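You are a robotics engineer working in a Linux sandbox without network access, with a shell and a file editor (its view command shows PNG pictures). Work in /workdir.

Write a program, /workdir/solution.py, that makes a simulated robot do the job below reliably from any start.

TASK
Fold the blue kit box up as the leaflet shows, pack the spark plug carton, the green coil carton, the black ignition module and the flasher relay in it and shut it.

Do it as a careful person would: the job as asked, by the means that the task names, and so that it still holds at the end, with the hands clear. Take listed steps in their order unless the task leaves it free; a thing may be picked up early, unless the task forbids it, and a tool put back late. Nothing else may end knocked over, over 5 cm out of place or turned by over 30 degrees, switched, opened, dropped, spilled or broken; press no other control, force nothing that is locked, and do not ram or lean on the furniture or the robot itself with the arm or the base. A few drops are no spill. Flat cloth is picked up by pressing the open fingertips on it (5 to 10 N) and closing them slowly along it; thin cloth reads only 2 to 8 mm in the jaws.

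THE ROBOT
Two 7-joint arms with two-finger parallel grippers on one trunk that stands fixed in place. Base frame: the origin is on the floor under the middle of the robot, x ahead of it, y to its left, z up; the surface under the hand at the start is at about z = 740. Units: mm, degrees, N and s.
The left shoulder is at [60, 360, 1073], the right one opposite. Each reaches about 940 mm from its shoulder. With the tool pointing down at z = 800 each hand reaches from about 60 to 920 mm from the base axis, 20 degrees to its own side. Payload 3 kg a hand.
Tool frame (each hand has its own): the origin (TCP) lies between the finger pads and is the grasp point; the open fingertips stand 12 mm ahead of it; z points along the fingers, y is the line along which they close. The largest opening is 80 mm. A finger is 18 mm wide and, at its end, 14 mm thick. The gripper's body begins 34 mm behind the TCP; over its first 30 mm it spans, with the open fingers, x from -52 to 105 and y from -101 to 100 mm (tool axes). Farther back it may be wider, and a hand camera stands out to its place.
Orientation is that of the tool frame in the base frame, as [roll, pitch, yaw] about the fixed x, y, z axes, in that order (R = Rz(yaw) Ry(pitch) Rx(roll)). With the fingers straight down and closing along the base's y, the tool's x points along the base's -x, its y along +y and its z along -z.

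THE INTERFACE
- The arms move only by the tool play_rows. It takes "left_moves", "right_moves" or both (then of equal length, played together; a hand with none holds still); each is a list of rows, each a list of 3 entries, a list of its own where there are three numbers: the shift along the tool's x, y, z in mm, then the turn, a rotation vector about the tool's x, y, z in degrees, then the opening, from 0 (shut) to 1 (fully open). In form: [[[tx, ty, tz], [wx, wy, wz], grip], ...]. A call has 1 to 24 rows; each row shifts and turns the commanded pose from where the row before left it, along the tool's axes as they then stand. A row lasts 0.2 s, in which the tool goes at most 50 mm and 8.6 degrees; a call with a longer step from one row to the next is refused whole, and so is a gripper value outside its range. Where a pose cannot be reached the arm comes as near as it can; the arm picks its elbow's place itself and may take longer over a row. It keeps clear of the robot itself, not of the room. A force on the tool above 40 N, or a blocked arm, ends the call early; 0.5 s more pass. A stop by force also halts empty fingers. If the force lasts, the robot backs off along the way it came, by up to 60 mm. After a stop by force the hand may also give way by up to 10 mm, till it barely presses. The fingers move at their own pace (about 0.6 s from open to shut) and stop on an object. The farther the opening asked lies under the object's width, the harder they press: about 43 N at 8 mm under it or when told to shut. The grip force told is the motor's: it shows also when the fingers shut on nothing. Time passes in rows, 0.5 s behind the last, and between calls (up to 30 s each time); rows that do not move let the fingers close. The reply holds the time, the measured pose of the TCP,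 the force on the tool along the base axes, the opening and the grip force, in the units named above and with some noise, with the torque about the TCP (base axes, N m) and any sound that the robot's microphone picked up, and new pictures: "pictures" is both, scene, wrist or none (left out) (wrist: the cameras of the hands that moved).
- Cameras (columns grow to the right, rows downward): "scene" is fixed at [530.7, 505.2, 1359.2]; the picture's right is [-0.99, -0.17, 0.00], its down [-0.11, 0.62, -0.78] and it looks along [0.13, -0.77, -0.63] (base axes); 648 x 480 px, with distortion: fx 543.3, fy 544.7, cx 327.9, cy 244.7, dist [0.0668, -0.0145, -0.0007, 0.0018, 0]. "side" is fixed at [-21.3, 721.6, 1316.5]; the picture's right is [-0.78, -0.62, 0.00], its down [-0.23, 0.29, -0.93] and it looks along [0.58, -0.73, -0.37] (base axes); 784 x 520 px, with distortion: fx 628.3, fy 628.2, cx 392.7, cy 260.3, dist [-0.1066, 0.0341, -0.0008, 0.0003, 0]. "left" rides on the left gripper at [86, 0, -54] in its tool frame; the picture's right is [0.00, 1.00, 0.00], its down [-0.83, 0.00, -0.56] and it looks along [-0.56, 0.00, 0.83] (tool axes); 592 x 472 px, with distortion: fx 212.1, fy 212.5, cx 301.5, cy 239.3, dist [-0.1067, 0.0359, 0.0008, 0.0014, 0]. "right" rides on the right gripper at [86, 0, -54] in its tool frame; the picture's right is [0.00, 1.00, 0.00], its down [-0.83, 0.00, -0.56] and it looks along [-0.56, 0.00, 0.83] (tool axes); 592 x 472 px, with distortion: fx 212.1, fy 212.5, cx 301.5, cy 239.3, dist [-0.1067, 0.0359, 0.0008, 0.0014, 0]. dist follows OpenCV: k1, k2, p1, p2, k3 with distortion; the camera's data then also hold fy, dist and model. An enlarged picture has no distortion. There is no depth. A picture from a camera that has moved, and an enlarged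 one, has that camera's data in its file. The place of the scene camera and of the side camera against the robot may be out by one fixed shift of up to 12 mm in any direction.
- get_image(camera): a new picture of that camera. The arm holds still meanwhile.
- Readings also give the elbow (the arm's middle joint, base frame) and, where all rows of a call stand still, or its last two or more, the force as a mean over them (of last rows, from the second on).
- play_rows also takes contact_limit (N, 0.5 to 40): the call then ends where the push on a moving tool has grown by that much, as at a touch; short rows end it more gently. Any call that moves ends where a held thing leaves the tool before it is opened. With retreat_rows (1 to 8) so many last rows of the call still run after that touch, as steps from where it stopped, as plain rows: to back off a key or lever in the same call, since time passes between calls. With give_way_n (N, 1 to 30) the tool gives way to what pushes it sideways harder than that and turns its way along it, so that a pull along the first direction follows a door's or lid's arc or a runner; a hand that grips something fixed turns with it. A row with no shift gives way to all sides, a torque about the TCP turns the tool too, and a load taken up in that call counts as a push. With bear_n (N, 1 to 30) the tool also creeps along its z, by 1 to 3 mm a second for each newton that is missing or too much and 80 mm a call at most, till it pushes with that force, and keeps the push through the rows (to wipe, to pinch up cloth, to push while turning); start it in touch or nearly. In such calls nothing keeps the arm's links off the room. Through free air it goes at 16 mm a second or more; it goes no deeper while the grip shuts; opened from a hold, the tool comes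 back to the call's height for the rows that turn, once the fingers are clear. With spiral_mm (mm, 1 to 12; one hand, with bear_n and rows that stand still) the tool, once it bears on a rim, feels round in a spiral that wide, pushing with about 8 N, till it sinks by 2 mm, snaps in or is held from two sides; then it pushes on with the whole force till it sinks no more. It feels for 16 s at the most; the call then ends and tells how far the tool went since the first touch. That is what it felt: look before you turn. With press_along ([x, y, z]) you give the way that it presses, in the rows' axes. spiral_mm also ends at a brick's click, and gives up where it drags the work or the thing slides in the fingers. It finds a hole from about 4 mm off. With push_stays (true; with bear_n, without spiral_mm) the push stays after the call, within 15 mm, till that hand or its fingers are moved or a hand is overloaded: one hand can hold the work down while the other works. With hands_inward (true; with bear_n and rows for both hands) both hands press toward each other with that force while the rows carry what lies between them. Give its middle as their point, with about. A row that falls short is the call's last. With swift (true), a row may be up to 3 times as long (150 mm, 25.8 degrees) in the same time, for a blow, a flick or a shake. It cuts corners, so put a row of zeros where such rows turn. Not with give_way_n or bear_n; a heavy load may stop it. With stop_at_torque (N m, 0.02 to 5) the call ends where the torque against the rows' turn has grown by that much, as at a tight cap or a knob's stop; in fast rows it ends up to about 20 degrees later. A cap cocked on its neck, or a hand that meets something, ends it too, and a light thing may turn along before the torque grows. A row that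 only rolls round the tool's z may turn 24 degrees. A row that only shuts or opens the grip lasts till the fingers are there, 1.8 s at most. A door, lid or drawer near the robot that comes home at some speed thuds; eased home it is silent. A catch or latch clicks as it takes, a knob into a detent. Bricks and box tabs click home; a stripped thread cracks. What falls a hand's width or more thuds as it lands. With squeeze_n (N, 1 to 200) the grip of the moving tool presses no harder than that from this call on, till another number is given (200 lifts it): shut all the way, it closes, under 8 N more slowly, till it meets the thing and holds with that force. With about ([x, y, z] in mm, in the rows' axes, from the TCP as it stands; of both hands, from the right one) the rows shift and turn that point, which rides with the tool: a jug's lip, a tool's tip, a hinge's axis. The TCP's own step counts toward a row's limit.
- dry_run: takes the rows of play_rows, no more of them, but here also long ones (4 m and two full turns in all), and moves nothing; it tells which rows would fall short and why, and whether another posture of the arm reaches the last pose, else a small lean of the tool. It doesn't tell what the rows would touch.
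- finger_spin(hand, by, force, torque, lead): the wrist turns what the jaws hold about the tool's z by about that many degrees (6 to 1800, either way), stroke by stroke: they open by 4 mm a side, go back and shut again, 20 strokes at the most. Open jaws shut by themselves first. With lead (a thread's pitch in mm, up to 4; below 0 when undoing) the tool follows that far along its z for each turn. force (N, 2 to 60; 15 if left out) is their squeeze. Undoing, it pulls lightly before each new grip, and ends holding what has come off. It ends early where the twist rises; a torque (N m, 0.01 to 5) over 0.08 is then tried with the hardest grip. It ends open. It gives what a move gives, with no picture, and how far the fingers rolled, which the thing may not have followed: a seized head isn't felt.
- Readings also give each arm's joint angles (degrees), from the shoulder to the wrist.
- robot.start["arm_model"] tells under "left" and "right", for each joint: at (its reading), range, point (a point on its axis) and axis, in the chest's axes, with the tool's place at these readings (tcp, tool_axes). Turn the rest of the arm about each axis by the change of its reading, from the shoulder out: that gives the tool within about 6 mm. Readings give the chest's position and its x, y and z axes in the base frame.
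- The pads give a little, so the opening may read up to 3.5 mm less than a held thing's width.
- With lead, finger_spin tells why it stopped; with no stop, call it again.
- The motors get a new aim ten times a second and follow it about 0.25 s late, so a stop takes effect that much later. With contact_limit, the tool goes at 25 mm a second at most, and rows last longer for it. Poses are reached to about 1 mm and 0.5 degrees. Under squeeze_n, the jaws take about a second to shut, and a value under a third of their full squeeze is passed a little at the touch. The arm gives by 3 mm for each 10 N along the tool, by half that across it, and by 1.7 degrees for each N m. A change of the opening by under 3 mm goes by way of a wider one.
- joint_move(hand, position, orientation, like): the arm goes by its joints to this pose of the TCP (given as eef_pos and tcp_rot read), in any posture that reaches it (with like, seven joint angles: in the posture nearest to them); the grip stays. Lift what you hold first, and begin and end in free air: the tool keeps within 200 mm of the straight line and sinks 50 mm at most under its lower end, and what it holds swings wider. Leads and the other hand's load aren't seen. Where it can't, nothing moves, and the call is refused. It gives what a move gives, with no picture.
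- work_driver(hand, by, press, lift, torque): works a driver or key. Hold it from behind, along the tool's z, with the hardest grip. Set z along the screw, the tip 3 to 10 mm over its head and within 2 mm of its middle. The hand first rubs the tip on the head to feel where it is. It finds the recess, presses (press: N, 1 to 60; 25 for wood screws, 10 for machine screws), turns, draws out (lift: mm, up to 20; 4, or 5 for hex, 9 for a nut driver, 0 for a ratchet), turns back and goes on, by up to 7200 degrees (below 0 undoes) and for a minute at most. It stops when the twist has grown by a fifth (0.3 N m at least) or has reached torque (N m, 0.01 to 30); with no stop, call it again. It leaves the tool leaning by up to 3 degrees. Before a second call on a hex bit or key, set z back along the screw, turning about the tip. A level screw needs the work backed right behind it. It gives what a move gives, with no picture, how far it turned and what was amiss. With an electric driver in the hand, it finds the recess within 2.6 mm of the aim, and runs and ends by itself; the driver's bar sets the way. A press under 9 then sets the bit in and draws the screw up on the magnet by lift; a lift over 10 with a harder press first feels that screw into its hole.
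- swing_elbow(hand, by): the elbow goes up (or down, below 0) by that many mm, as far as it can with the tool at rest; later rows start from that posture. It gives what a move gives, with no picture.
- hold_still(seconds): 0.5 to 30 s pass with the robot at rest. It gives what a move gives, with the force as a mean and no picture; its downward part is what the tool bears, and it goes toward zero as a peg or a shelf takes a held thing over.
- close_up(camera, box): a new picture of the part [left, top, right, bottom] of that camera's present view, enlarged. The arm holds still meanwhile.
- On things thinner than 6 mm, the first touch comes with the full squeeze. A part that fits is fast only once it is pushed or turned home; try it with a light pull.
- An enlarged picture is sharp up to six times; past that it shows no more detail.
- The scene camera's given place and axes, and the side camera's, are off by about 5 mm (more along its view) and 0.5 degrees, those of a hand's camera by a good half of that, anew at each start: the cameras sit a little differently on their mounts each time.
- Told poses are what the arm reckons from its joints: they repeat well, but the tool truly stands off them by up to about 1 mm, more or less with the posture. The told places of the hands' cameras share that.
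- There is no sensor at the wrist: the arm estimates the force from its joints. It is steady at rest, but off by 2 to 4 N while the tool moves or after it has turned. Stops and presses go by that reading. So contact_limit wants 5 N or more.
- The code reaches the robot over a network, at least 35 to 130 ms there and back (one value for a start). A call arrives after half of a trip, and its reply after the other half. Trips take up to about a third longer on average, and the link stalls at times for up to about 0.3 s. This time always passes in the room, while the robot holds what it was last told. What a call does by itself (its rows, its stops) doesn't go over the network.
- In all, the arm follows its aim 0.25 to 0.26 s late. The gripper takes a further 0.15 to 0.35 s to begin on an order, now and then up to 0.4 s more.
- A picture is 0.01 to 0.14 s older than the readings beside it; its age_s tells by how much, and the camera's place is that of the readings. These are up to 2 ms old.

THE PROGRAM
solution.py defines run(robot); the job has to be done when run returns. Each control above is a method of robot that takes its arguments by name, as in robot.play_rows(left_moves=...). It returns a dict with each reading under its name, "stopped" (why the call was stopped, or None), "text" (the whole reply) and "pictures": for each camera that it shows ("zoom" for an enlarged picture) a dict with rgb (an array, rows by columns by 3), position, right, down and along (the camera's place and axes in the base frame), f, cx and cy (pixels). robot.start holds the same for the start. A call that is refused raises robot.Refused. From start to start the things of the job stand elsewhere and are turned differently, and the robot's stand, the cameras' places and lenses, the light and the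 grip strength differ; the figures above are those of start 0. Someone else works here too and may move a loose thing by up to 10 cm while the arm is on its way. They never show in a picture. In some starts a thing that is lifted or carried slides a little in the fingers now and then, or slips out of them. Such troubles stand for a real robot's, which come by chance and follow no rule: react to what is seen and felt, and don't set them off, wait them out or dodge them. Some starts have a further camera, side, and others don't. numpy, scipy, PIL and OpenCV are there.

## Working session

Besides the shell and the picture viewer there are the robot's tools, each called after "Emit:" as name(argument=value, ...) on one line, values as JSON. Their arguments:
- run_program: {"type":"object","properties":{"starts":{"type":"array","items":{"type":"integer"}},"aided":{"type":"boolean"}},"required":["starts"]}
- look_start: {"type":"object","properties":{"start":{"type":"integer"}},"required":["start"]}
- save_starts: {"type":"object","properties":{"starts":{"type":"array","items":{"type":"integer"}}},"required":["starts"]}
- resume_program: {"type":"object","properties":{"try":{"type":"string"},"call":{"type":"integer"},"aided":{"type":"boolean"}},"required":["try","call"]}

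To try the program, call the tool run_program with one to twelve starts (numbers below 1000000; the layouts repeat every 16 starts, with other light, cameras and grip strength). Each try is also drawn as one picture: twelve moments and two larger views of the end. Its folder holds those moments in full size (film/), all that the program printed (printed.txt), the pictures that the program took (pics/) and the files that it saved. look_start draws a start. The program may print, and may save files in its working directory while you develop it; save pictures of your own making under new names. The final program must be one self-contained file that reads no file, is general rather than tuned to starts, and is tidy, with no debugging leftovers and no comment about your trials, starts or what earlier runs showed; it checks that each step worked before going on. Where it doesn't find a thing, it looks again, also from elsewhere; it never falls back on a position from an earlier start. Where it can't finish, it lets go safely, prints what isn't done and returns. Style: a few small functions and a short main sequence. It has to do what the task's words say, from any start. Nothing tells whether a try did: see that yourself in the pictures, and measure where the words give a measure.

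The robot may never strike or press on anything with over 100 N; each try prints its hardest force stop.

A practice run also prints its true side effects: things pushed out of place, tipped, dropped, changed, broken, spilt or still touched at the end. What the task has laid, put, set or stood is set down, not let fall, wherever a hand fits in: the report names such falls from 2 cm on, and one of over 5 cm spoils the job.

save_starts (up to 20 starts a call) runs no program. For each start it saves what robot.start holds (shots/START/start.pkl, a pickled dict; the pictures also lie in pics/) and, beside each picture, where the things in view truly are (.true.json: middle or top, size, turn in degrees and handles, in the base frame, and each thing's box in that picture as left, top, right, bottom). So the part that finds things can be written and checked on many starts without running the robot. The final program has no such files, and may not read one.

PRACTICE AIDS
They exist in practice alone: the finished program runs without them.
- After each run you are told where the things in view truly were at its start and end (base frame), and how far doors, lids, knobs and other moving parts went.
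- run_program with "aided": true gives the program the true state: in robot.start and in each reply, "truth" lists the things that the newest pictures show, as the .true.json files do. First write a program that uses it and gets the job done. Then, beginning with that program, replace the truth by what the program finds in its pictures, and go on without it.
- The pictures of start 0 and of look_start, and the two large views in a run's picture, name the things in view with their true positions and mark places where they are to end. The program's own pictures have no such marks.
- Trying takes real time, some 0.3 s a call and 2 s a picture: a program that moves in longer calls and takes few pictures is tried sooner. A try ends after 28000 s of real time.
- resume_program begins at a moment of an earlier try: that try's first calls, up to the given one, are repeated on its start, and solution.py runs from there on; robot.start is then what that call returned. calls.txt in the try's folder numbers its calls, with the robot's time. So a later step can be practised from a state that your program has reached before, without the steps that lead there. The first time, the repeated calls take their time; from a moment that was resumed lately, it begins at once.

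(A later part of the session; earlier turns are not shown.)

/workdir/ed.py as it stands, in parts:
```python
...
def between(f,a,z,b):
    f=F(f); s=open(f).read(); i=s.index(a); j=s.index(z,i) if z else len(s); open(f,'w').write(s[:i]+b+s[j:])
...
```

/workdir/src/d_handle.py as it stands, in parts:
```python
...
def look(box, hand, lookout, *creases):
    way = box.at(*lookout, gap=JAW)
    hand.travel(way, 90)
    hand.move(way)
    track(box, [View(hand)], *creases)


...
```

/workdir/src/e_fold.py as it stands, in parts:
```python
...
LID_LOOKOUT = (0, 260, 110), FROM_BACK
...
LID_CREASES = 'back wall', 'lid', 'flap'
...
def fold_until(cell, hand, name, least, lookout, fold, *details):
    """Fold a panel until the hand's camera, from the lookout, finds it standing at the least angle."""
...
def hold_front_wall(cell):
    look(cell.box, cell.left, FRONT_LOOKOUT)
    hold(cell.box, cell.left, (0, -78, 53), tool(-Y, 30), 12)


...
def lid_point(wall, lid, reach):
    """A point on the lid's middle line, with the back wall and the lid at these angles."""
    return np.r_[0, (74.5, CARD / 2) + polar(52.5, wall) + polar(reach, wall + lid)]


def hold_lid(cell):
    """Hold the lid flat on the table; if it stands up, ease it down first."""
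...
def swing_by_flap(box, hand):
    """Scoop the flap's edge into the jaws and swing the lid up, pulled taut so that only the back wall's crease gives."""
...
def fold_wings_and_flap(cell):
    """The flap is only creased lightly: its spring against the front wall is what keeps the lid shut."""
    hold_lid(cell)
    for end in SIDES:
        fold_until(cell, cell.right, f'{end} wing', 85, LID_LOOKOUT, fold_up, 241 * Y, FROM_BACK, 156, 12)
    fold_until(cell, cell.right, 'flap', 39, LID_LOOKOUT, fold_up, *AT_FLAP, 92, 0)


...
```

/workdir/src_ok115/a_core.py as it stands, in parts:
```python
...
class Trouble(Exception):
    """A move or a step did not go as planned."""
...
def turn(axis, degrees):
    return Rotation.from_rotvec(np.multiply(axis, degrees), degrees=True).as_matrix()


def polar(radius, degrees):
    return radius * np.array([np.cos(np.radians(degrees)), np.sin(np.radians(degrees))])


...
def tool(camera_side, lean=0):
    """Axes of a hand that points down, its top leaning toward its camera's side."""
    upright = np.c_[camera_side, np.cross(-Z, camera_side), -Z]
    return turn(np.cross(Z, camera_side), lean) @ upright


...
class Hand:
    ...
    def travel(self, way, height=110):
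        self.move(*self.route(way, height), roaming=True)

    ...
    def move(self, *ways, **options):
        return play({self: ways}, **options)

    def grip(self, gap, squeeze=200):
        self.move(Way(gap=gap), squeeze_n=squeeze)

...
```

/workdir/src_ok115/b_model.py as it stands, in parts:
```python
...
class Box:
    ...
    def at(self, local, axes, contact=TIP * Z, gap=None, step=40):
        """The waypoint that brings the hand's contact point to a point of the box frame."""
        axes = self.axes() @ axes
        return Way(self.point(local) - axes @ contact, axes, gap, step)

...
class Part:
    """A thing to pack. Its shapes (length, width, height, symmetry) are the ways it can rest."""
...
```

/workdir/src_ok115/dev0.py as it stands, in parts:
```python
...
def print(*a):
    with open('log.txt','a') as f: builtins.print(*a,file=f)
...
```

```bash
cd /workdir && awk '{print}' runs/121_start153/arms.txt | cut -c1-220 | sed -n 20,95p
```

```text
30 338 plate/elbow door 147 p [ 583  200 1000] [ 194  465 1352] [-66  27  88 127 -40  50  45] [ 571 -545  787] [ 315 -265 1254] [ 34  46 -51 122  58  41  36]
31 355 plate/elbow door 128 p [ 582  200 1000] [ 194  465 1352] [-66  27  88 127 -40  50  45] [ 591 -538  787] [ 316 -284 1261] [ 29  43 -46 119  52  39   2]
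32 377 plate/elbow door 103 p [ 582  200 1000] [ 194  465 1352] [-66  27  88 127 -40  50  45] [ 615 -531  787] [ 319 -308 1264] [ 22  41 -38 116  43  36 -37]
33 352 plate/elbow door 128 j [ 582  200 1000] [ 194  465 1352] [-66  27  88 127 -40  50  45] [ 616 -530  787] [ 323 -283 1251] [ 28  45 -45 115  51  40 -41]
34 340 plate/elbow door 140 j [ 582  200 1000] [ 194  465 1352] [-66  27  88 127 -40  50  45] [ 616 -531  787] [ 323 -272 1243] [ 31  48 -48 115  54  42 -43]
35 345 plate/elbow door 136 p [ 582  200 1000] [ 194  465 1352] [-66  27  88 127 -40  50  45] [ 620 -529  787] [ 324 -276 1245] [ 30  47 -47 114  52  42 -50]
36 345 plate/elbow door 136 p [ 582  200 1000] [ 194  465 1352] [-66  27  88 127 -40  50  45] [ 620 -529  787] [ 324 -276 1245] [ 30  47 -47 114  53  42 -50]
37 345 plate/elbow door 134 p [ 582  200 1000] [ 194  465 1352] [-66  27  88 127 -40  50  45] [ 620 -529  773] [ 330 -278 1237] [ 28  48 -45 114  54  41 -51]
38 345 plate/elbow door 134 p [ 582  200 1000] [ 194  465 1352] [-66  27  88 127 -40  50  45] [ 619 -529  772] [ 331 -277 1235] [ 28  49 -45 114  54  40 -51]
39 350 plate/elbow door 140 p [ 582  200 1000] [ 194  465 1352] [-66  27  88 127 -40  50  45] [ 619 -529  849] [ 298 -272 1277] [ 35  41 -54 116  47  46 -47]
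40 379 hand/plate door 153 p [ 582  200 1000] [ 194  465 1352] [-67  27  88 127 -40  50  45] [ 582 -420 1000] [ 148 -258 1371] [ 86  21 -95 132  32  45 -29]
43 263 hand/plate door 153 p [588  24 942] [ 301  421 1282] [-32  43  69 116 -55  45  31] [ 582 -420  999] [ 148 -258 1371] [ 86  21 -95 132  32  45 -29]
44 102 knob/hand door 153 p [ 594 -187  872] [ 369  287 1150] [  0  69  62  82 -59  47  -6] [ 582 -420  999] [ 148 -258 1371] [ 86  21 -95 132  32  45 -29]
45 55 knob/hand door 153 p [ 595 -259  850] [ 353  216 1093] [ 13  79  64  61 -58  53 -26] [ 582 -420  999] [ 148 -258 1371] [ 86  21 -95 132  32  45 -29]
46 124 col/hand door 153 p [ 597 -258  756] [ 341  197 1042] [ 17  88  59  54 -57  47 -29] [ 582 -420  999] [ 148 -258 1371] [ 86  21 -95 132  32  45 -29]
47 126 col/hand door 153 p [ 596 -258  756] [ 341  195 1042] [ 17  88  59  54 -57  47 -30] [ 582 -420 1000] [ 148 -258 1371] [ 86  21 -95 132  32  45 -29]
48 104 knob/fing door 100 p [ 596 -258  756] [ 341  195 1042] [ 17  88  59  54 -57  47 -30] [ 587 -404  942] [ 177 -312 1374] [ 58  12 -64 133  38  38 -72]
49 103 knob/fing door 131 j [ 596 -258  756] [ 341  195 1042] [ 17  88  59  54 -57  47 -30] [ 587 -404  942] [ 182 -281 1366] [ 65  18 -72 133  45  42 -76]
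50 105 knob/hand door 146 j [ 597 -258  756] [ 340  196 1042] [ 17  88  59  53 -57  47 -30] [ 587 -404  942] [ 184 -265 1360] [ 67  21 -75 132  49  44 -78]
51 79 knob/fing door 135 p [ 597 -258  756] [ 339  196 1040] [ 17  88  59  53 -57  47 -30] [ 593 -386  872] [ 244 -276 1330] [  43   27  -51  125   57   53 -129]
52 77 knob/fing door 138 p [ 597 -258  756] [ 340  195 1041] [ 17  88  59  53 -57  47 -30] [ 594 -382  862] [ 254 -274 1321] [  41   29  -50  124   57   55 -137]
53 78 knob/fing door 138 p [ 597 -258  756] [ 340  196 1042] [ 17  88  59  53 -57  47 -30] [ 595 -381  861] [ 254 -274 1321] [  41   29  -50  124   57   55 -137]
55 90 knob/hand door 145 p [ 597 -258  756] [ 340  195 1041] [ 17  88  59  53 -57  47 -30] [ 582 -411  843] [ 246 -267 1324] [  44   29  -51  132   74   41 -116]
56 67 knob/hand door 174 p [ 597 -259  756] [ 340  195 1041] [ 17  88  59  53 -57  47 -30] [ 568 -447  820] [ 254 -237 1305] [ 48  34 -51 135  91  26 -85]
57 68 knob/hand door 178 p [ 597 -259  756] [ 340  195 1041] [ 17  88  59  53 -57  47 -30] [ 565 -453  817] [ 258 -234 1301] [ 48  35 -50 134  92  23 -79]
58 49 knob/l6 door 194 p [ 597 -259  756] [ 340  195 1041] [ 17  88  59  53 -57  47 -30] [ 565 -444  754] [ 291 -218 1255] [ 43  44 -43 129 106  24 -87]
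59 51 knob/hand door 193 p [ 597 -259  756] [ 340  195 1041] [ 17  88  59  53 -57  47 -30] [ 565 -428  787] [ 268 -218 1281] [ 47  39 -45 132 100  22 -81]
60 71 knob/hand door 184 p [ 597 -259  756] [ 340  195 1041] [ 17  88  59  53 -57  47 -30] [ 566 -450  786] [ 276 -228 1279] [ 45  39 -46 132  99  24 -84]
61 75 knob/hand door 150 p [ 597 -259  756] [ 340  195 1041] [ 17  88  59  53 -57  47 -30] [ 575 -428  840] [ 242 -261 1325] [  46   28  -51  134   80   31 -100]
62 91 knob/fing door 135 p [ 597 -259  756] [ 340  195 1041] [ 17  88  59  53 -57  47 -30] [ 589 -394  857] [ 247 -277 1326] [  41   28  -50  127   62   49 -128]
63 78 knob/fing door 132 p [ 597 -259  756] [ 340  195 1041] [ 17  88  59  53 -57  47 -30] [ 594 -383  861] [ 254 -279 1324] [  39   28  -48  124   56   54 -136]
64 79 knob/fing door 132 p [ 597 -259  756] [ 340  195 1041] [ 17  88  59  53 -57  47 -30] [ 594 -383  861] [ 253 -279 1324] [  39   28  -48  124   56   54 -136]
66 191 knob/plate door 132 p [ 596 -103  845] [ 377  364 1152] [-14  68  63  96 -59  42 -24] [ 595 -383  861] [ 253 -279 1324] [  39   28  -48  124   56   54 -136]
67 188 knob/plate door 132 j [ 598 -101  859] [ 362  345 1192] [-10  59  56  97 -45  37 -31] [ 594 -383  861] [ 253 -279 1324] [  39   28  -48  124   56   54 -136]
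68 187 knob/plate door 132 j [ 597 -101  859] [ 355  330 1209] [ -7  55  52  98 -37  34 -35] [ 594 -383  861] [ 253 -279 1324] [  39   28  -48  124   56   54 -136]
69 188 knob/plate door 132 j [ 598 -101  859] [ 350  322 1217] [ -4  53  49  98 -33  33 -37] [ 594 -383  861] [ 253 -279 1324] [  39   28  -48  124   56   54 -136]
70 291 knob/plate door 132 p [597  15 881] [ 322  402 1263] [-24  45  55 114 -29  31 -46] [ 594 -383  861] [ 253 -279 1324] [  39   28  -48  124   56   54 -136]
71 292 knob/plate door 132 p [598  15 881] [ 322  403 1262] [-24  45  55 114 -29  31 -46] [ 594 -384  861] [ 253 -279 1324] [  39   28  -48  124   56   54 -136]
73 263 knob/plate door 132 p [595 -42 849] [ 350  383 1219] [-17  53  53 110 -30  23 -46] [ 594 -383  861] [ 253 -279 1324] [  39   28  -48  124   56   54 -136]
74 279 knob/plate door 132 p [595 -42 808] [ 362  375 1197] [-14  57  49 108 -32  20 -46] [ 594 -383  861] [ 253 -279 1324] [  39   28  -48  124   56   54 -136]
75 280 knob/plate door 132 p [596 -43 806] [ 362  373 1194] [-14  58  49 108 -32  19 -47] [ 594 -383  861] [ 253 -279 1324] [  39   28  -48  124   56   54 -136]
76 281 knob/plate door 144 p [596 -43 806] [ 362  373 1194] [-14  58  49 108 -32  19 -47] [ 573 -402  846] [ 251 -268 1321] [  43   30  -52  128   60   51 -104]
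77 278 knob/plate door 170 p [596 -42 806] [ 362  373 1194] [-14  58  49 108 -32  19 -47] [ 549 -425  828] [ 254 -242 1307] [ 49  35 -58 131  63  50 -62]
78 277 knob/plate door 173 p [596 -43 806] [ 362  373 1194] [-14  58  49 108 -32  19 -47] [ 545 -429  824] [ 256 -239 1304] [ 49  35 -59 132  64  50 -55]
79 275 knob/hand door 159 p [596 -42 806] [ 362  373 1195] [-14  58  49 108 -32  20 -47] [ 545 -399  808] [ 266 -253 1301] [ 43  35 -53 130  69  56 -59]
80 275 knob/hand door 156 p [596 -42 806] [ 362  374 1193] [-14  58  49 108 -32  19 -47] [ 545 -398  812] [ 266 -256 1304] [ 43  34 -53 130  69  57 -59]
81 275 knob/hand door 156 p [596 -42 806] [ 363  373 1194] [-14  58  49 108 -32  20 -47] [ 545 -398  813] [ 265 -256 1305] [ 43  34 -53 130  69  57 -59]
82 192 knob/hand door 93 p [596 -42 806] [ 363  373 1194] [-14  58  49 108 -32  19 -47] [ 547 -307  944] [ 151 -319 1384] [ 76   7 -75 136  39  47 -26]
83 51 knob/hand door 150 p [597 -43 806] [ 363  373 1194] [-14  58  48 108 -32  19 -47] [ 548 -178  974] [ 139 -262 1374] [ 88  12 -66 126   0  53  22]
84 52 knob/hand door 149 h [597 -43 806] [ 363  373 1194] [-14  58  49 108 -32  20 -47] [ 548 -178  974] [ 139 -262 1374] [ 88  12 -66 126   0  53  22]
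85 229 knob/hand door 108 p [597 -43 806] [ 363  373 1194] [-14  58  49 108 -32  20 -47] [ 545 -347  914] [ 179 -304 1371] [ 58  13 -63 135  49  51 -39]
86 229 knob/hand door 108 p [597 -43 806] [ 363  373 1194] [-14  58  49 108 -32  20 -47] [ 545 -346  914] [ 179 -304 1371] [ 58  13 -63 135  49  51 -40]
87 251 knob/hand door 75 p [597 -43 806] [ 363  373 1194] [-14  58  49 108 -32  20 -47] [ 545 -361  945] [ 160 -336 1383] [ 61   6 -68 135  39  52 -33]
88 206 knob/hand door 29 p [597 -43 806] [ 363  373 1194] [-14  58  49 108 -32  20 -47] [ 561 -339  997] [ 130 -383 1390] [ 65  -5 -62 133  -6  49   8]
89 205 knob/hand door 155 j [597 -43 806] [ 363  373 1194] [-14  58  49 108 -32  20 -47] [ 561 -339  997] [ 129 -256 1375] [ 97  19 -97 132  24  53 -14]
90 206 knob/hand door 155 p [597 -43 806] [ 363  373 1194] [-14  58  49 108 -32  20 -47] [ 561 -339  997] [ 127 -257 1375] [ 97  19 -97 132  24  53 -14]
92 323 knob/plate door 118 p [591  39 893] [ 287  379 1306] [-20  33  48 123 -21  18 -20] [ 583 -419  999] [ 142 -294 1382] [ 89  14 -96 133  22  42 -22]
93 316 knob/plate door 156 j [591  38 893] [ 287  378 1307] [-20  33  48 123 -21  18 -20] [ 583 -420  999] [ 149 -255 1370] [ 86  21 -94 132  32  45 -29]
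94 315 knob/plate door 168 j [591  38 893] [ 287  378 1307] [-20  33  48 123 -21  18 -20] [ 583 -419 1000] [ 151 -243 1364] [ 85  24 -94 132  35  47 -31]
95 337 plate/plate door 168 p [584 159 969] [ 176  347 1378] [-23   7  43 131  -7  32  11] [ 583 -420  999] [ 151 -243 1364] [ 85  24 -94 132  35  47 -31]
96 340 plate/plate door 168 j [585 159 974] [ 176  357 1378] [-33   8  54 131  -9  33  12] [ 583 -420 1000] [ 151 -243 1364] [ 85  24 -94 132  35  47 -31]
97 349 plate/plate door 168 j [584 159 975] [ 183  375 1375] [-44  11  65 130 -16  33  17] [ 583 -420 1000] [ 151 -243 1364] [ 85  24 -94 132  35  47 -31]
98 352 hand/plate door 168 j [585 159 975] [ 199  414 1363] [-53  19  74 129 -29  36  26] [ 583 -420 1000] [ 151 -243 1364] [ 85  24 -94 132  35  47 -31]
99 352 hand/plate door 168 j [585 159 975] [ 214  453 1346] [-57  27  80 128 -41  41  33] [ 583 -420  999] [ 151 -243 1364] [ 85  24 -94 132  35  47 -31]
100 375 hand/plate door 168 p [ 582  200 1000] [ 183  437 1365] [-66  21  86 128 -33  47  40] [ 583 -420 1000] [ 151 -243 1364] [ 85  24 -94 132  35  47 -31]
101 375 hand/plate door 168 j [ 582  200 1000] [ 194  464 1352] [-67  27  88 127 -40  50  45] [ 583 -420  999] [ 151 -243 1364] [ 85  24 -94 132  35  47 -31]
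104 345 hand/plate door 168 p [590 122 950] [ 262  484 1297] [-51  41  77 125 -52  43  19] [ 583 -420 1000] [ 151 -243 1364] [ 85  24 -94 132  35  47 -31]
105 345 hand/plate door 168 j [590 122 949] [ 244  445 1328] [-47  31  71 126 -40  36  11] [ 583 -420 1000] [ 151 -243 1364] [ 85  24 -94 132  35  47 -31]
106 345 hand/plate door 168 j [589 122 949] [ 243  440 1331] [-46  30  70 126 -38  35  10] [ 583 -420  999] [ 151 -243 1364] [ 85  24 -94 132  35  47 -31]
107 300 knob/plate door 168 p [598  29 891] [ 329  448 1235] [-33  53  65 114 -48  37 -28] [ 583 -420 1000] [ 151 -243 1364] [ 85  24 -94 132  35  47 -31]
108 300 knob/plate door 168 j [598  29 891] [ 321  425 1258] [-29  47  60 115 -38  33 -33] [ 583 -420 1000] [ 151 -243 1364] [ 85  24 -94 132  35  47 -31]
109 300 knob/plate door 168 j [598  29 890] [ 308  398 1280] [-24  40  54 116 -26  29 -40] [ 583 -420 1000] [ 151 -243 1364] [ 85  24 -94 132  35  47 -31]
110 299 knob/plate door 168 j [598  29 891] [ 308  397 1282] [-24  40  54 116 -26  29 -40] [ 583 -420  999] [ 151 -243 1364] [ 85  24 -94 132  35  47 -31]
111 293 knob/plate door 168 p [600  13 881] [ 321  397 1264] [-23  44  54 114 -28  31 -47] [ 583 -420 1000] [ 151 -243 1364] [ 85  24 -94 132  35  47 -31]
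112 293 knob/plate door 168 p [600  13 881] [ 321  397 1264] [-23  44  54 114 -28  31 -47] [ 583 -420 1000] [ 151 -243 1364] [ 85  24 -94 132  35  47 -31]
114 264 knob/hand door 168 p [596 -44 849] [ 351  378 1221] [-16  53  52 109 -29  23 -47] [ 583 -420 1000] [ 151 -243 1364] [ 85  24 -94 132  35  47 -31]
```

```bash
cd /workdir && ls pics | head -30; ls start0/pics; cat e1.py | head -20; cat ed.py
```

```text
a.png
b.png
lm.png
m_scene0.png
m_scene1.png
000_left.json
000_left.png
000_right.json
000_right.png
000_scene.json
000_scene.png
000_side.json
000_side.png
from ed import *
sub('e','''FRONT_LOOKOUT = (0, -130, 130), FROM_FRONT
''','''FRONT_LOOKOUT = (0, -130, 130), FROM_FRONT
LID_LOOKOUT = (0, 260, 110), FROM_BACK
AT_FLAP = 32 * X, tool(X, 20)
''')
between('e','def fold_wings_and_flap(','# ---------------------------------------------------------------- packing','''def lid_point(wall, lid, reach):
    """A point on the lid's middle line, with the back wall and the lid at these angles."""
    return np.r_[0, (74.5, CARD / 2) + polar(52.5, wall) + polar(reach, wall + lid)]


def hold_lid(cell):
    """Hold the lid flat on the table; if it stands up, ease it down first."""
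    box, hand, raised = cell.box, cell.right, cell.box.angles['back wall']
    if raised > 8:
        hold_front_wall(cell)
        arc = [box.at(lid_point(wall, 0, 110) + Z, tool(Y), gap=0, step=10) for wall in np.linspace(raised + 12, 0, 6)]
        hand.travel(arc[0], 220)
        hand.move(*arc)
        hand.travel(box.at(*LID_LOOKOUT))
def sub(f,a,b):
    f=F(f); s=open(f).read(); assert s.count(a)==1,(f,a,s.count(a)); open(f,'w').write(s.replace(a,b))
def between(f,a,z,b):
    f=F(f); s=open(f).read(); i=s.index(a); j=s.index(z,i) if z else len(s); open(f,'w').write(s[:i]+b+s[j:])
def F(f):
    import glob
    return glob.glob('/workdir/src/%s_*.py'%f)[0] if len(f)==1 else '/workdir/src/'+f
```

View /workdir/runs/121_start153/film.png

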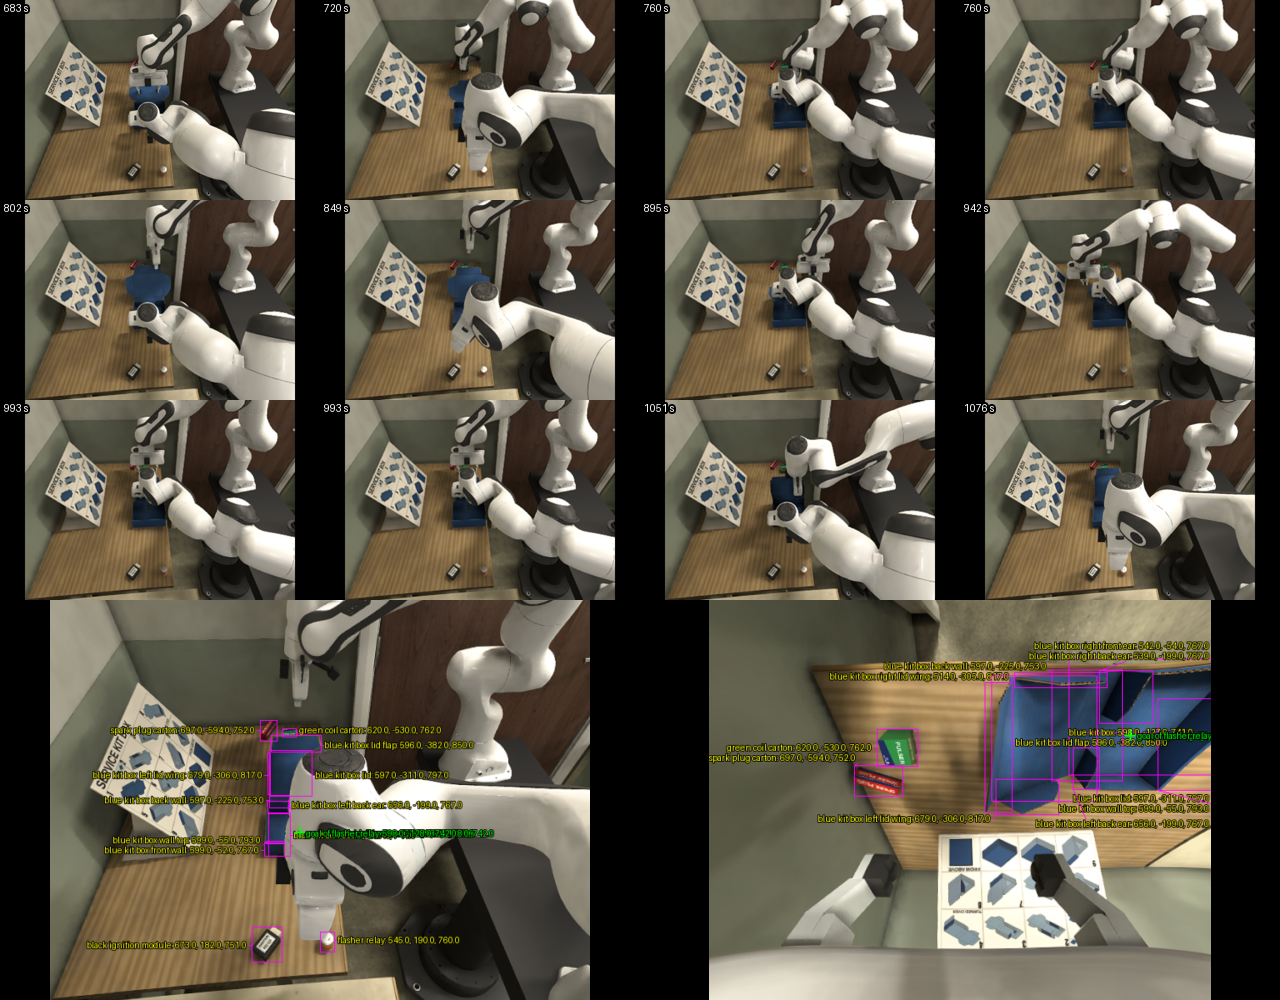

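```bash
cd /workdir && ls runs | head -8; ls runs/00[1-3]*/pics | head -40
```

```text
002_start0
003_start1
004_start8
005_start8
006_start8
007_start8
008_start8
009_start8
runs/002_start0/pics:
000_left.json
000_left.png
000_right.json
000_right.png
000_scene.json
000_scene.png
000_side.json
000_side.png
001_zoom.json
001_zoom.png
002_zoom.json
002_zoom.png
003_zoom.json
003_zoom.png
004_zoom.json
004_zoom.png
005_zoom.json
005_zoom.png
006_zoom.json
006_zoom.png
007_zoom.json
007_zoom.png
008_zoom.json
008_zoom.png
009_zoom.json
009_zoom.png
010_zoom.json
010_zoom.png
011_zoom.json
011_zoom.png
012_zoom.json
012_zoom.png
013_zoom.json
013_zoom.png
014_zoom.json
014_zoom.png
015_zoom.json
015_zoom.png
016_zoom.json
```

```bash
cd /workdir && python3 - <<'E'
import cv2,glob,numpy as np
fs=sorted(glob.glob('runs/002_start0/pics/*zoom.png'))
ims=[cv2.resize(cv2.imread(f),(300,230)) for f in fs]
print(len(ims))
while len(ims)%5: ims.append(0*ims[0])
cv2.imwrite('pics/a.png',np.vstack([np.hstack(ims[i:i+5]) for i in range(0,len(ims),5)]))
E
```

```text
16
```

View /workdir/pics/a.png

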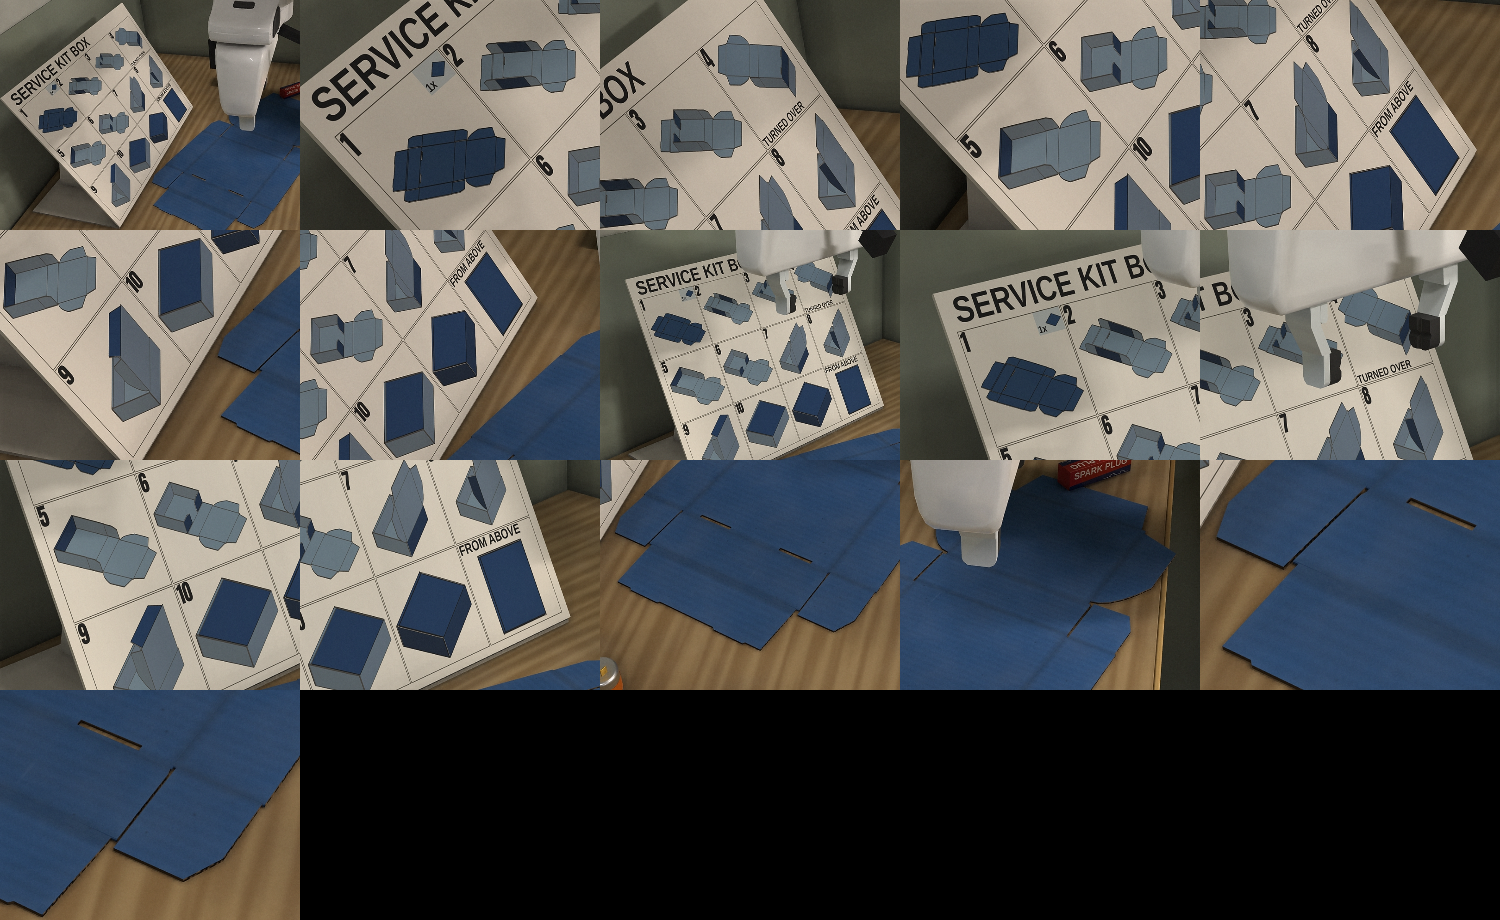

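```bash
cd /workdir && cat > e1.py <<'E'
from ed import *
between('e','def swing_by_flap(','def fold_wings_and_flap(','''def swing_by_flap(box, hand, pull):
    """Scoop the flap's edge into the jaws and swing the lid upright by it."""
    def pinch(wall, flap, gap=0, reach=35, step=10):
        point = lid_point(wall, 0, 142) + np.r_[45, polar(reach, wall + flap)]
        return box.at(point, turn(X, max(wall + flap, 76 - wall) - 90) @ tool(X), 0 * Z, gap, step)
    start, bend = box.angles['back wall'] + 0.75 * box.angles['lid'], box.angles['flap'] + 0.25 * box.angles['lid']
    at_edge, scooped = pinch(start, max(bend, 27), 26, 46), min(bend + 33, 68)
    hand.travel(at_edge, 85 + 4 * start)
    hand.move(at_edge, pinch(start, scooped - 3, 18, step=3), *[pinch(start + lift, scooped, 18, step=5) for lift in (4, 12)])
    hand.grip(0, squeeze=20)
    hand.move(*[pinch(start + lift, np.interp(lift, (12, 48), (scooped, bend / 2)), 0, 35 + np.interp(lift, (12, 30), (0, pull)))
                for lift in np.linspace(12, 92 - start, 14)])
    hand.robot.hold_still(seconds=20)
    hand.move(*[pinch(wall, bend, 0, 35 + pull) for wall in (75, 65, 55, 45)])
    hand.grip(48)
    hand.move(pinch(45, bend, 48, 80), roaming=True)


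def raise_lid(cell, pull=0):
    box, hand = cell.box, cell.right
    hold_front_wall(cell)
    swing_by_flap(box, hand, pull)
    box.angles['back wall'] = 32
    look(box, hand, ((30, 220, 245), tool(X)), *LID_CREASES)
    if box.angles['back wall'] < 22:
        raise Trouble('the lid does not stay up')


def fold_back_wall(cell):
    """The flap's edge serves as a handle; with the lid pulled taut, only the back wall's crease gives."""
    if cell.box.angles['flap'] < 15:
        hold_lid(cell)
        fold_until(cell, cell.right, 'flap', 15, LID_LOOKOUT, lift_flap)
    raise_lid(cell, pull=5)


''')
between('f','STEPS = {','def let_go','''STEPS = {
    'sliding the blank into reach': slide_blank,
    'calibrating the cameras': calibrate,
    'folding the sides': fold_sides,
    'folding the front ears': fold_front_ears,
    'locking the front wall': fold_front,
    'folding the back ears': fold_back_ears,
    'folding the back wall': fold_back_wall,
    'folding the wings and the flap': fold_wings_and_flap,
    'raising the lid': raise_lid,
    'packing the parts': pack,
    'shutting the lid': shut_lid}


''')
between('b',"    return [Part('spark",None,"""    return [Part('spark plug carton', 'red', [(88, 24, 24, 180)], (-39, 0, 90)),
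            Part('coil carton', 'green', [(45, 45, 45, 90)], (7, 39, 0)),
            Part('ignition module', 'black', [(62, 37, 22, 180), (62, 22, 37, 180)], (15, -26, 90)),
            Part('flasher relay', 'any', [(30, 30, 32, 15), (33, 29, 27, 180)], (58, 14, 0))]
""")
E
python3 e1.py; nproc; time python3 mc.py 120 10; ./mk 0 99 "" 4
```

```text
2
Counter({('ok', 7): 46, ('ok', 8): 37, ('ok', 6): 17, ('ok', 9): 9, ('pack', 'cannot get at the spark plug carton'): 3, ('ok', 5): 2, ('pack', 'cannot get at the coil carton'): 2, ('slide', 'cannot get at the spark plug carton'): 1, ('ok', 10): 1, ('ok', 14): 1, ('ok', 4): 1})
[0,pack,thesparkplugc,[-655,233,824,-469,0],[[883,-527,354],[761,-528,86],[715,173,112],[862,206,125]],[(coil,755,-530)]]
[4,slide,thesparkplugc,[-633,271,827,-388,81],[[882,-433,135],[621,-530,91],[765,235,44],[864,173,208]],[(coil,620,-530)]]
[44,pack,thesparkplugc,[-691,203,867,-508,-38],[[872,-523,147],[590,-603,303],[771,122,0],[660,123,102]],[(flash,665,120),(ignit,770,120)]]
[57,pack,getatthecoilc,[-652,251,839,-417,52],[[874,-457,177],[750,162,78],[661,168,87]],[(flash,665,170),(spark,635,-115)]]
[79,pack,getatthecoilc,[-635,268,825,-498,-28],[[877,-579,25],[624,215,339],[852,226,324]],[(spark,710,-550),(spark,635,-115)]]
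[86,pack,thesparkplugc,[-656,242,840,-493,-23],[[869,-530,221],[607,-576,148],[560,192,357],[543,-541,345]],[(ignit,560,190)]]
real	7m34.104s
user	14m55.992s
sys	0m0.334s
```

Emit:
run_program(starts=[206,207,210,217], aided=true)

```text
start 206: the program ran to its end; ended at 1465 s after 877 calls; force stops 0; side effects: none; picture: runs/122_start206/film.png
truly, at the start (base frame, mm): blue kit box middle [697.0, -172.0, 741.0], turned -169.0 degrees; spark plug carton middle [553.0, -625.0, 752.0], turned 82.0 degrees; blue kit box inside top [697.0, -173.0, 742.0], turned -169.0 degrees; green coil carton middle [656.0, -557.0, 762.0], turned 24.0 degrees; black ignition module middle [686.0, 118.0, 751.0], turned -149.0 degrees; flasher relay middle [606.0, 99.0, 760.0], turned -37.0 degrees; blue kit box right front ear middle [567.0, -94.0, 741.0], turned to -0.0 degrees (shut 90.0, open 0.0); blue kit box inner wall middle [666.0, -18.0, 741.0], turned to -0.0 degrees (shut 90.0, open 0.0); blue kit box wall top middle [672.0, -45.0, 741.0], turned to -0.0 degrees (shut 90.0, open 0.0); blue kit box right back ear middle [606.0, -291.0, 741.0], turned to 0.0 degrees (shut 90.0, open 0.0); blue kit box front wall middle [677.0, -73.0, 741.0], turned to -0.0 degrees (shut 90.0, open 0.0); blue kit box right lid wing middle [635.0, -389.0, 741.0], turned to 0.0 degrees (shut 90.0, open 0.0); blue kit box right side middle [587.0, -193.0, 741.0], turned to -0.0 degrees (shut 90.0, open 0.0); blue kit box left front ear middle [787.0, -51.0, 741.0], turned to -0.0 degrees (shut 90.0, open 0.0); blue kit box back wall middle [716.0, -270.0, 741.0], turned to -0.0 degrees (shut 90.0, open 0.0); blue kit box lid middle [735.0, -366.0, 741.0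], turned to 0.0 degrees (shut 90.0, open 0.0)
truly, at the end (base frame, mm): blue kit box middle [600.0, -127.0, 741.0], turned 179.0 degrees; spark plug carton middle [641.0, -131.0, 754.0], turned -91.0 degrees; blue kit box inside top [600.0, -129.0, 742.0], turned 179.0 degrees; green coil carton middle [593.0, -168.0, 764.0], turned 89.0 degrees; black ignition module middle [586.0, -100.0, 753.0], turned 88.0 degrees; flasher relay middle [548.0, -141.0, 762.0], turned 14.0 degrees; blue kit box back wall middle [599.0, -203.0, 767.0], turned to 87.7 degrees (shut 90.0, open 0.0); blue kit box right back ear middle [541.0, -199.0, 767.0], turned to 89.5 degrees (shut 90.0, open 0.0); blue kit box left back ear middle [658.0, -201.0, 767.0], turned to 89.5 degrees (shut 90.0, open 0.0); blue kit box wall top middle [601.0, -55.0, 793.0], turned to 91.7 degrees (shut 90.0, open 0.0); folded blue t-shirt middle [647.0, 451.0, 769.0], turned -89.0 degrees; blue kit box front wall middle [602.0, -53.0, 767.0], turned to 89.5 degrees (shut 90.0, open 0.0); blue kit box right front ear middle [544.0, -54.0, 767.0], turned to 89.6 degrees (shut 90.0, open 0.0); blue kit box inner wall middle [601.0, -58.0, 767.0], turned to 87.5 degrees (shut 90.0, open 0.0); blue kit box lid flap middle [601.0, -61.0, 770.0], turned to 87.1 degrees (shut 90.0, open 0.0); folded blue t-shirt middle [655.0, 442.0, 749.0], turned -91.0 degrees
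truly, parts that move: blue kit box right front ear turns from 90 (shut) to 0 (open) degrees: -0 at the start, -43.4 to 154.2 on the way, 89.6 at the end; blue kit box inner wall turns from 90 (shut) to 0 (open) degrees: -0 at the start, -0 to 108.7 on the way, 87.5 at the end; blue kit box wall top turns from 90 (shut) to 0 (open) degrees: -0 at the start, -0.4 to 102.3 on the way, 91.7 at the end; blue kit box right back ear turns from 90 (shut) to 0 (open) degrees: 0 at the start, -43.3 to 152.3 on the way, 89.5 at the end; blue kit box front wall turns from 90 (shut) to 0 (open) degrees: -0 at the start, -0 to 90.5 on the way, 89.5 at the end; blue kit box right lid wing turns from 90 (shut) to 0 (open) degrees: 0 at the start, 0 to 152.8 on the way, 91 at the end; blue kit box right side turns from 90 (shut) to 0 (open) degrees: -0 at the start, -0.7 to 153.3 on the way, 89.4 at the end; blue kit box left front ear turns from 90 (shut) to 0 (open) degrees: -0 at the start, -41.5 to 154 on the way, 89.6 at the end

start 207: the program ran to its end; ended at 1448 s after 870 calls; force stops 0; side effects: none; picture: runs/122_start207/film.png
truly, at the start (base frame, mm): blue kit box middle [672.0, -60.0, 741.0], turned 172.0 degrees; spark plug carton middle [647.0, -560.0, 752.0], turned 175.0 degrees; blue kit box inside top [672.0, -61.0, 742.0], turned 172.0 degrees; green coil carton middle [631.0, -442.0, 762.0], turned 40.0 degrees; black ignition module middle [586.0, 175.0, 751.0], turned -83.0 degrees; flasher relay middle [683.0, 185.0, 760.0], turned -2.0 degrees; blue kit box inner wall middle [693.0, 95.0, 741.0], turned to -0.0 degrees (shut 90.0, open 0.0); blue kit box wall top middle [689.0, 68.0, 741.0], turned to -0.0 degrees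 (shut 90.0, open 0.0); blue kit box front wall middle [685.0, 40.0, 741.0], turned to -0.0 degrees (shut 90.0, open 0.0); blue kit box lid flap middle [633.0, -348.0, 741.0], turned to 0.0 degrees (shut 90.0, open 0.0); blue kit box right front ear middle [575.0, 55.0, 741.0], turned to -0.0 degrees (shut 90.0, open 0.0); blue kit box right lid wing middle [543.0, -246.0, 741.0], turned to 0.0 degrees (shut 90.0, open 0.0); blue kit box lid middle [646.0, -256.0, 741.0], turned to 0.0 degrees (shut 90.0, open 0.0); blue kit box left front ear middle [796.0, 25.0, 741.0], turned to -0.0 degrees (shut 90.0, open 0.0); blue kit box right side middle [561.0, -45.0, 741.0], turned to -0.0 degrees (shut 90.0, open 0.0); blue kit box left lid wing middle [747.0, -273.0, 741.0], turned to 0.0 degrees (shut 90.0, open 0.0)
truly, at the end (base frame, mm): blue kit box middle [597.0, -117.0, 741.0], turned 179.0 degrees; spark plug carton middle [636.0, -118.0, 754.0], turned -92.0 degrees; blue kit box inside top [597.0, -118.0, 742.0], turned 179.0 degrees; green coil carton middle [590.0, -157.0, 764.0], turned -92.0 degrees; black ignition module middle [584.0, -90.0, 753.0], turned -92.0 degrees; flasher relay middle [540.0, -124.0, 762.0], turned 32.0 degrees; blue kit box wall top middle [598.0, -44.0, 793.0], turned to 90.7 degrees (shut 90.0, open 0.0); blue kit box back wall middle [595.0, -192.0, 767.0], turned to 87.7 degrees (shut 90.0, open 0.0); blue kit box right back ear middle [537.0, -188.0, 767.0], turned to 89.5 degrees (shut 90.0, open 0.0); blue kit box left back ear middle [654.0, -190.0, 767.0], turned to 89.5 degrees (shut 90.0, open 0.0); blue kit box front wall middle [598.0, -42.0, 767.0], turned to 89.5 degrees (shut 90.0, open 0.0); blue kit box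 right front ear middle [541.0, -43.0, 767.0], turned to 89.6 degrees (shut 90.0, open 0.0); blue kit box inner wall middle [598.0, -47.0, 767.0], turned to 88.5 degrees (shut 90.0, open 0.0); blue kit box lid flap middle [598.0, -50.0, 771.0], turned to 87.4 degrees (shut 90.0, open 0.0); blue kit box left front ear middle [655.0, -45.0, 767.0], turned to 89.6 degrees (shut 90.0, open 0.0); blue kit box lid middle [597.0, -122.0, 793.0], turned to 92.4 degrees (shut 90.0, open 0.0)
truly, parts that move: blue kit box inner wall turns from 90 (shut) to 0 (open) degrees: -0 at the start, -0 to 102.3 on the way, 88.5 at the end; blue kit box wall top turns from 90 (shut) to 0 (open) degrees: -0 at the start, -0.4 to 102.4 on the way, 90.7 at the end; blue kit box front wall turns from 90 (shut) to 0 (open) degrees: -0 at the start, -0 to 90.5 on the way, 89.5 at the end; blue kit box lid flap turns from 90 (shut) to 0 (open) degrees: 0 at the start, 0 to 105 on the way, 87.4 at the end; blue kit box right front ear turns from 90 (shut) to 0 (open) degrees: -0 at the start, -35.9 to 153.9 on the way, 89.6 at the end; blue kit box right lid wing turns from 90 (shut) to 0 (open) degrees: 0 at the start, 0 to 151.8 on the way, 90.2 at the end; blue kit box lid turns from 90 (shut) to 0 (open) degrees: 0 at the start, -1.1 to 92.4 on the way, 92.4 at the end; blue kit box left front ear turns from 90 (shut) to 0 (open) degrees: -0 at the start, -43.2 to 153.7 on the way, 89.6 at the end

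start 210: the program ran to its end; ended at 1407 s after 877 calls; force stops 0; side effects: none; picture: runs/122_start210/film.png
truly, at the start (base frame, mm): blue kit box middle [708.0, -23.0, 741.0], turned -178.0 degrees; spark plug carton middle [529.0, -237.0, 752.0], turned -108.0 degrees; blue kit box inside top [708.0, -24.0, 742.0], turned -178.0 degrees; green coil carton middle [763.0, -467.0, 762.0], turned -178.0 degrees; black ignition module middle [833.0, 170.0, 751.0], turned 53.0 degrees; flasher relay middle [539.0, -114.0, 760.0], turned 10.0 degrees; blue kit box inner wall middle [703.0, 134.0, 741.0], turned to -0.0 degrees (shut 90.0, open 0.0); blue kit box wall top middle [704.0, 106.0, 741.0], turned to -0.0 degrees (shut 90.0, open 0.0); blue kit box right front ear middle [593.0, 75.0, 741.0], turned to -0.0 degrees (shut 90.0, open 0.0); blue kit box front wall middle [705.0, 78.0, 741.0], turned to -0.0 degrees (shut 90.0, open 0.0); blue kit box right lid wing middle [612.0, -227.0, 741.0], turned to 0.0 degrees (shut 90.0, open 0.0); blue kit box lid flap middle [717.0, -313.0, 741.0], turned to 0.0 degrees (shut 90.0, open 0.0); blue kit box left front ear middle [816.0, 82.0, 741.0], turned to -0.0 degrees (shut 90.0, open 0.0); blue kit box right side middle [596.0, -26.0, 741.0], turned to -0.0 degrees (shut 90.0, open 0.0); blue kit box lid middle [714.0, -220.0, 741.0], turned to 0.0 degrees (shut 90.0, open 0.0); blue kit box right back ear middle [599.0, -126.0, 741.0], turned to 0.0 degrees (shut 90.0, open 0.0)
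truly, at the end (base frame, mm): blue kit box middle [603.0, -103.0, 741.0], turned -179.0 degrees; spark plug carton middle [640.0, -104.0, 754.0], turned -90.0 degrees; blue kit box inside top [603.0, -105.0, 742.0], turned -179.0 degrees; green coil carton middle [595.0, -142.0, 764.0], turned -180.0 degrees; black ignition module middle [589.0, -76.0, 753.0], turned -91.0 degrees; flasher relay middle [547.0, -104.0, 762.0], turned 78.0 degrees; blue kit box wall top middle [602.0, -31.0, 793.0], turned to 89.2 degrees (shut 90.0, open 0.0); blue kit box front wall middle [602.0, -29.0, 767.0], turned to 89.5 degrees (shut 90.0, open 0.0); blue kit box inner wall middle [602.0, -34.0, 767.0], turned to 90.0 degrees (shut 90.0, open 0.0); blue kit box lid flap middle [602.0, -37.0, 771.0], turned to 87.4 degrees (shut 90.0, open 0.0); blue kit box right front ear middle [545.0, -32.0, 767.0], turned to 89.6 degrees (shut 90.0, open 0.0); blue kit box back wall middle [603.0, -179.0, 767.0], turned to 87.7 degrees (shut 90.0, open 0.0); blue kit box left front ear middle [659.0, -31.0, 767.0], turned to 89.6 degrees (shut 90.0, open 0.0); blue kit box right back ear middle [545.0, -176.0, 767.0], turned to 89.5 degrees (shut 90.0, open 0.0); blue kit box left back ear middle [662.0, -175.0, 767.0], turned to 89.5 degrees (shut 90.0, open 0.0); blue kit box lid middle [603.0, -109.0, 793.0], turned to 92.5 degrees (shut 90.0, open 0.0)
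truly, parts that move: blue kit box inner wall turns from 90 (shut) to 0 (open) degrees: -0 at the start, -0.1 to 107.2 on the way, 90 at the end; blue kit box wall top turns from 90 (shut) to 0 (open) degrees: -0 at the start, -0.5 to 102.3 on the way, 89.2 at the end; blue kit box right front ear turns from 90 (shut) to 0 (open) degrees: -0 at the start, -45 to 154.1 on the way, 89.6 at the end; blue kit box front wall turns from 90 (shut) to 0 (open) degrees: -0 at the start, -0 to 90.5 on the way, 89.5 at the end; blue kit box right lid wing turns from 90 (shut) to 0 (open) degrees: 0 at the start, 0 to 151.7 on the way, 90.4 at the end; blue kit box lid flap turns from 90 (shut) to 0 (open) degrees: 0 at the start, 0 to 104 on the way, 87.4 at the end; blue kit box left front ear turns from 90 (shut) to 0 (open) degrees: -0 at the start, -46 to 153.6 on the way, 89.6 at the end; blue kit box right side turns from 90 (shut) to 0 (open) degrees: -0 at the start, -0.9 to 153.7 on the way, 89.3 at the end

start 217: the program ran to its end; ended at 1304 s after 827 calls; force stops 0; side effects: none; picture: runs/122_start217/film.png
truly, at the start (base frame, mm): blue kit box middle [667.0, -218.0, 741.0], turned -6.0 degrees; spark plug carton middle [727.0, -511.0, 752.0], turned -112.0 degrees; blue kit box inside top [667.0, -217.0, 742.0], turned -6.0 degrees; green coil carton middle [570.0, -546.0, 762.0], turned -95.0 degrees; black ignition module middle [673.0, 182.0, 751.0], turned -128.0 degrees; flasher relay middle [547.0, 131.0, 760.0], turned -85.0 degrees; blue kit box left lid wing middle [584.0, -8.0, 741.0], turned to 0.0 degrees (shut 90.0, open 0.0); blue kit box lid flap middle [695.0, 71.0, 741.0], turned to 0.0 degrees (shut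 90.0, open 0.0); blue kit box left back ear middle [566.0, -108.0, 741.0], turned to 0.0 degrees (shut 90.0, open 0.0); blue kit box lid middle [686.0, -22.0, 741.0], turned to 0.0 degrees (shut 90.0, open 0.0); blue kit box left front ear middle [546.0, -308.0, 741.0], turned to -0.0 degrees (shut 90.0, open 0.0); blue kit box back wall middle [677.0, -118.0, 741.0], turned to -0.0 degrees (shut 90.0, open 0.0); blue kit box inner wall middle [652.0, -375.0, 741.0], turned to -0.0 degrees (shut 90.0, open 0.0); blue kit box wall top middle [654.0, -347.0, 741.0], turned to -0.0 degrees (shut 90.0, open 0.0); blue kit box right lid wing middle [789.0, -28.0, 741.0], turned to 0.0 degrees (shut 90.0, open 0.0); blue kit box left side middle [555.0, -207.0, 741.0], turned to -0.0 degrees (shut 90.0, open 0.0)
truly, at the end (base frame, mm): blue kit box middle [599.0, -115.0, 741.0], turned -179.0 degrees; spark plug carton middle [638.0, -111.0, 754.0], turned -88.0 degrees; blue kit box inside top [599.0, -116.0, 742.0], turned -179.0 degrees; green coil carton middle [592.0, -153.0, 764.0], turned 1.0 degrees; black ignition module middle [584.0, -89.0, 753.0], turned 91.0 degrees; flasher relay middle [548.0, -135.0, 762.0], turned -21.0 degrees; blue kit box wall top middle [598.0, -42.0, 793.0], turned to 92.0 degrees (shut 90.0, open 0.0); blue kit box back wall middle [601.0, -191.0, 767.0], turned to 87.7 degrees (shut 90.0, open 0.0); blue kit box right back ear middle [542.0, -189.0, 767.0], turned to 89.5 degrees (shut 90.0, open 0.0); blue kit box front wall middle [598.0, -40.0, 767.0], turned to 89.5 degrees (shut 90.0, open 0.0); blue kit box left back ear middle [659.0, -186.0, 767.0], turned to 89.5 degrees (shut 90.0, open 0.0); blue kit box inner wall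 middle [598.0, -45.0, 767.0], turned to 87.2 degrees (shut 90.0, open 0.0); blue kit box lid flap middle [598.0, -49.0, 770.0], turned to 87.2 degrees (shut 90.0, open 0.0); blue kit box right front ear middle [541.0, -44.0, 767.0], turned to 89.6 degrees (shut 90.0, open 0.0); blue kit box left front ear middle [655.0, -42.0, 767.0], turned to 89.6 degrees (shut 90.0, open 0.0); blue kit box lid middle [600.0, -121.0, 792.0], turned to 92.7 degrees (shut 90.0, open 0.0)
truly, parts that move: blue kit box left lid wing turns from 90 (shut) to 0 (open) degrees: 0 at the start, 0 to 152.9 on the way, 91 at the end; blue kit box lid flap turns from 90 (shut) to 0 (open) degrees: 0 at the start, 0 to 109.5 on the way, 87.2 at the end; blue kit box left back ear turns from 90 (shut) to 0 (open) degrees: 0 at the start, -38.9 to 151.1 on the way, 89.5 at the end; blue kit box lid turns from 90 (shut) to 0 (open) degrees: 0 at the start, -1 to 92.7 on the way, 92.7 at the end; blue kit box left front ear turns from 90 (shut) to 0 (open) degrees: -0 at the start, -39 to 153.5 on the way, 89.6 at the end; blue kit box back wall turns from 90 (shut) to 0 (open) degrees: -0 at the start, -2.9 to 90.5 on the way, 87.7 at the end; blue kit box inner wall turns from 90 (shut) to 0 (open) degrees: -0 at the start, -0 to 107.1 on the way, 87.2 at the end; blue kit box wall top turns from 90 (shut) to 0 (open) degrees: -0 at the start, -0.4 to 101.9 on the way, 92 at the end
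```

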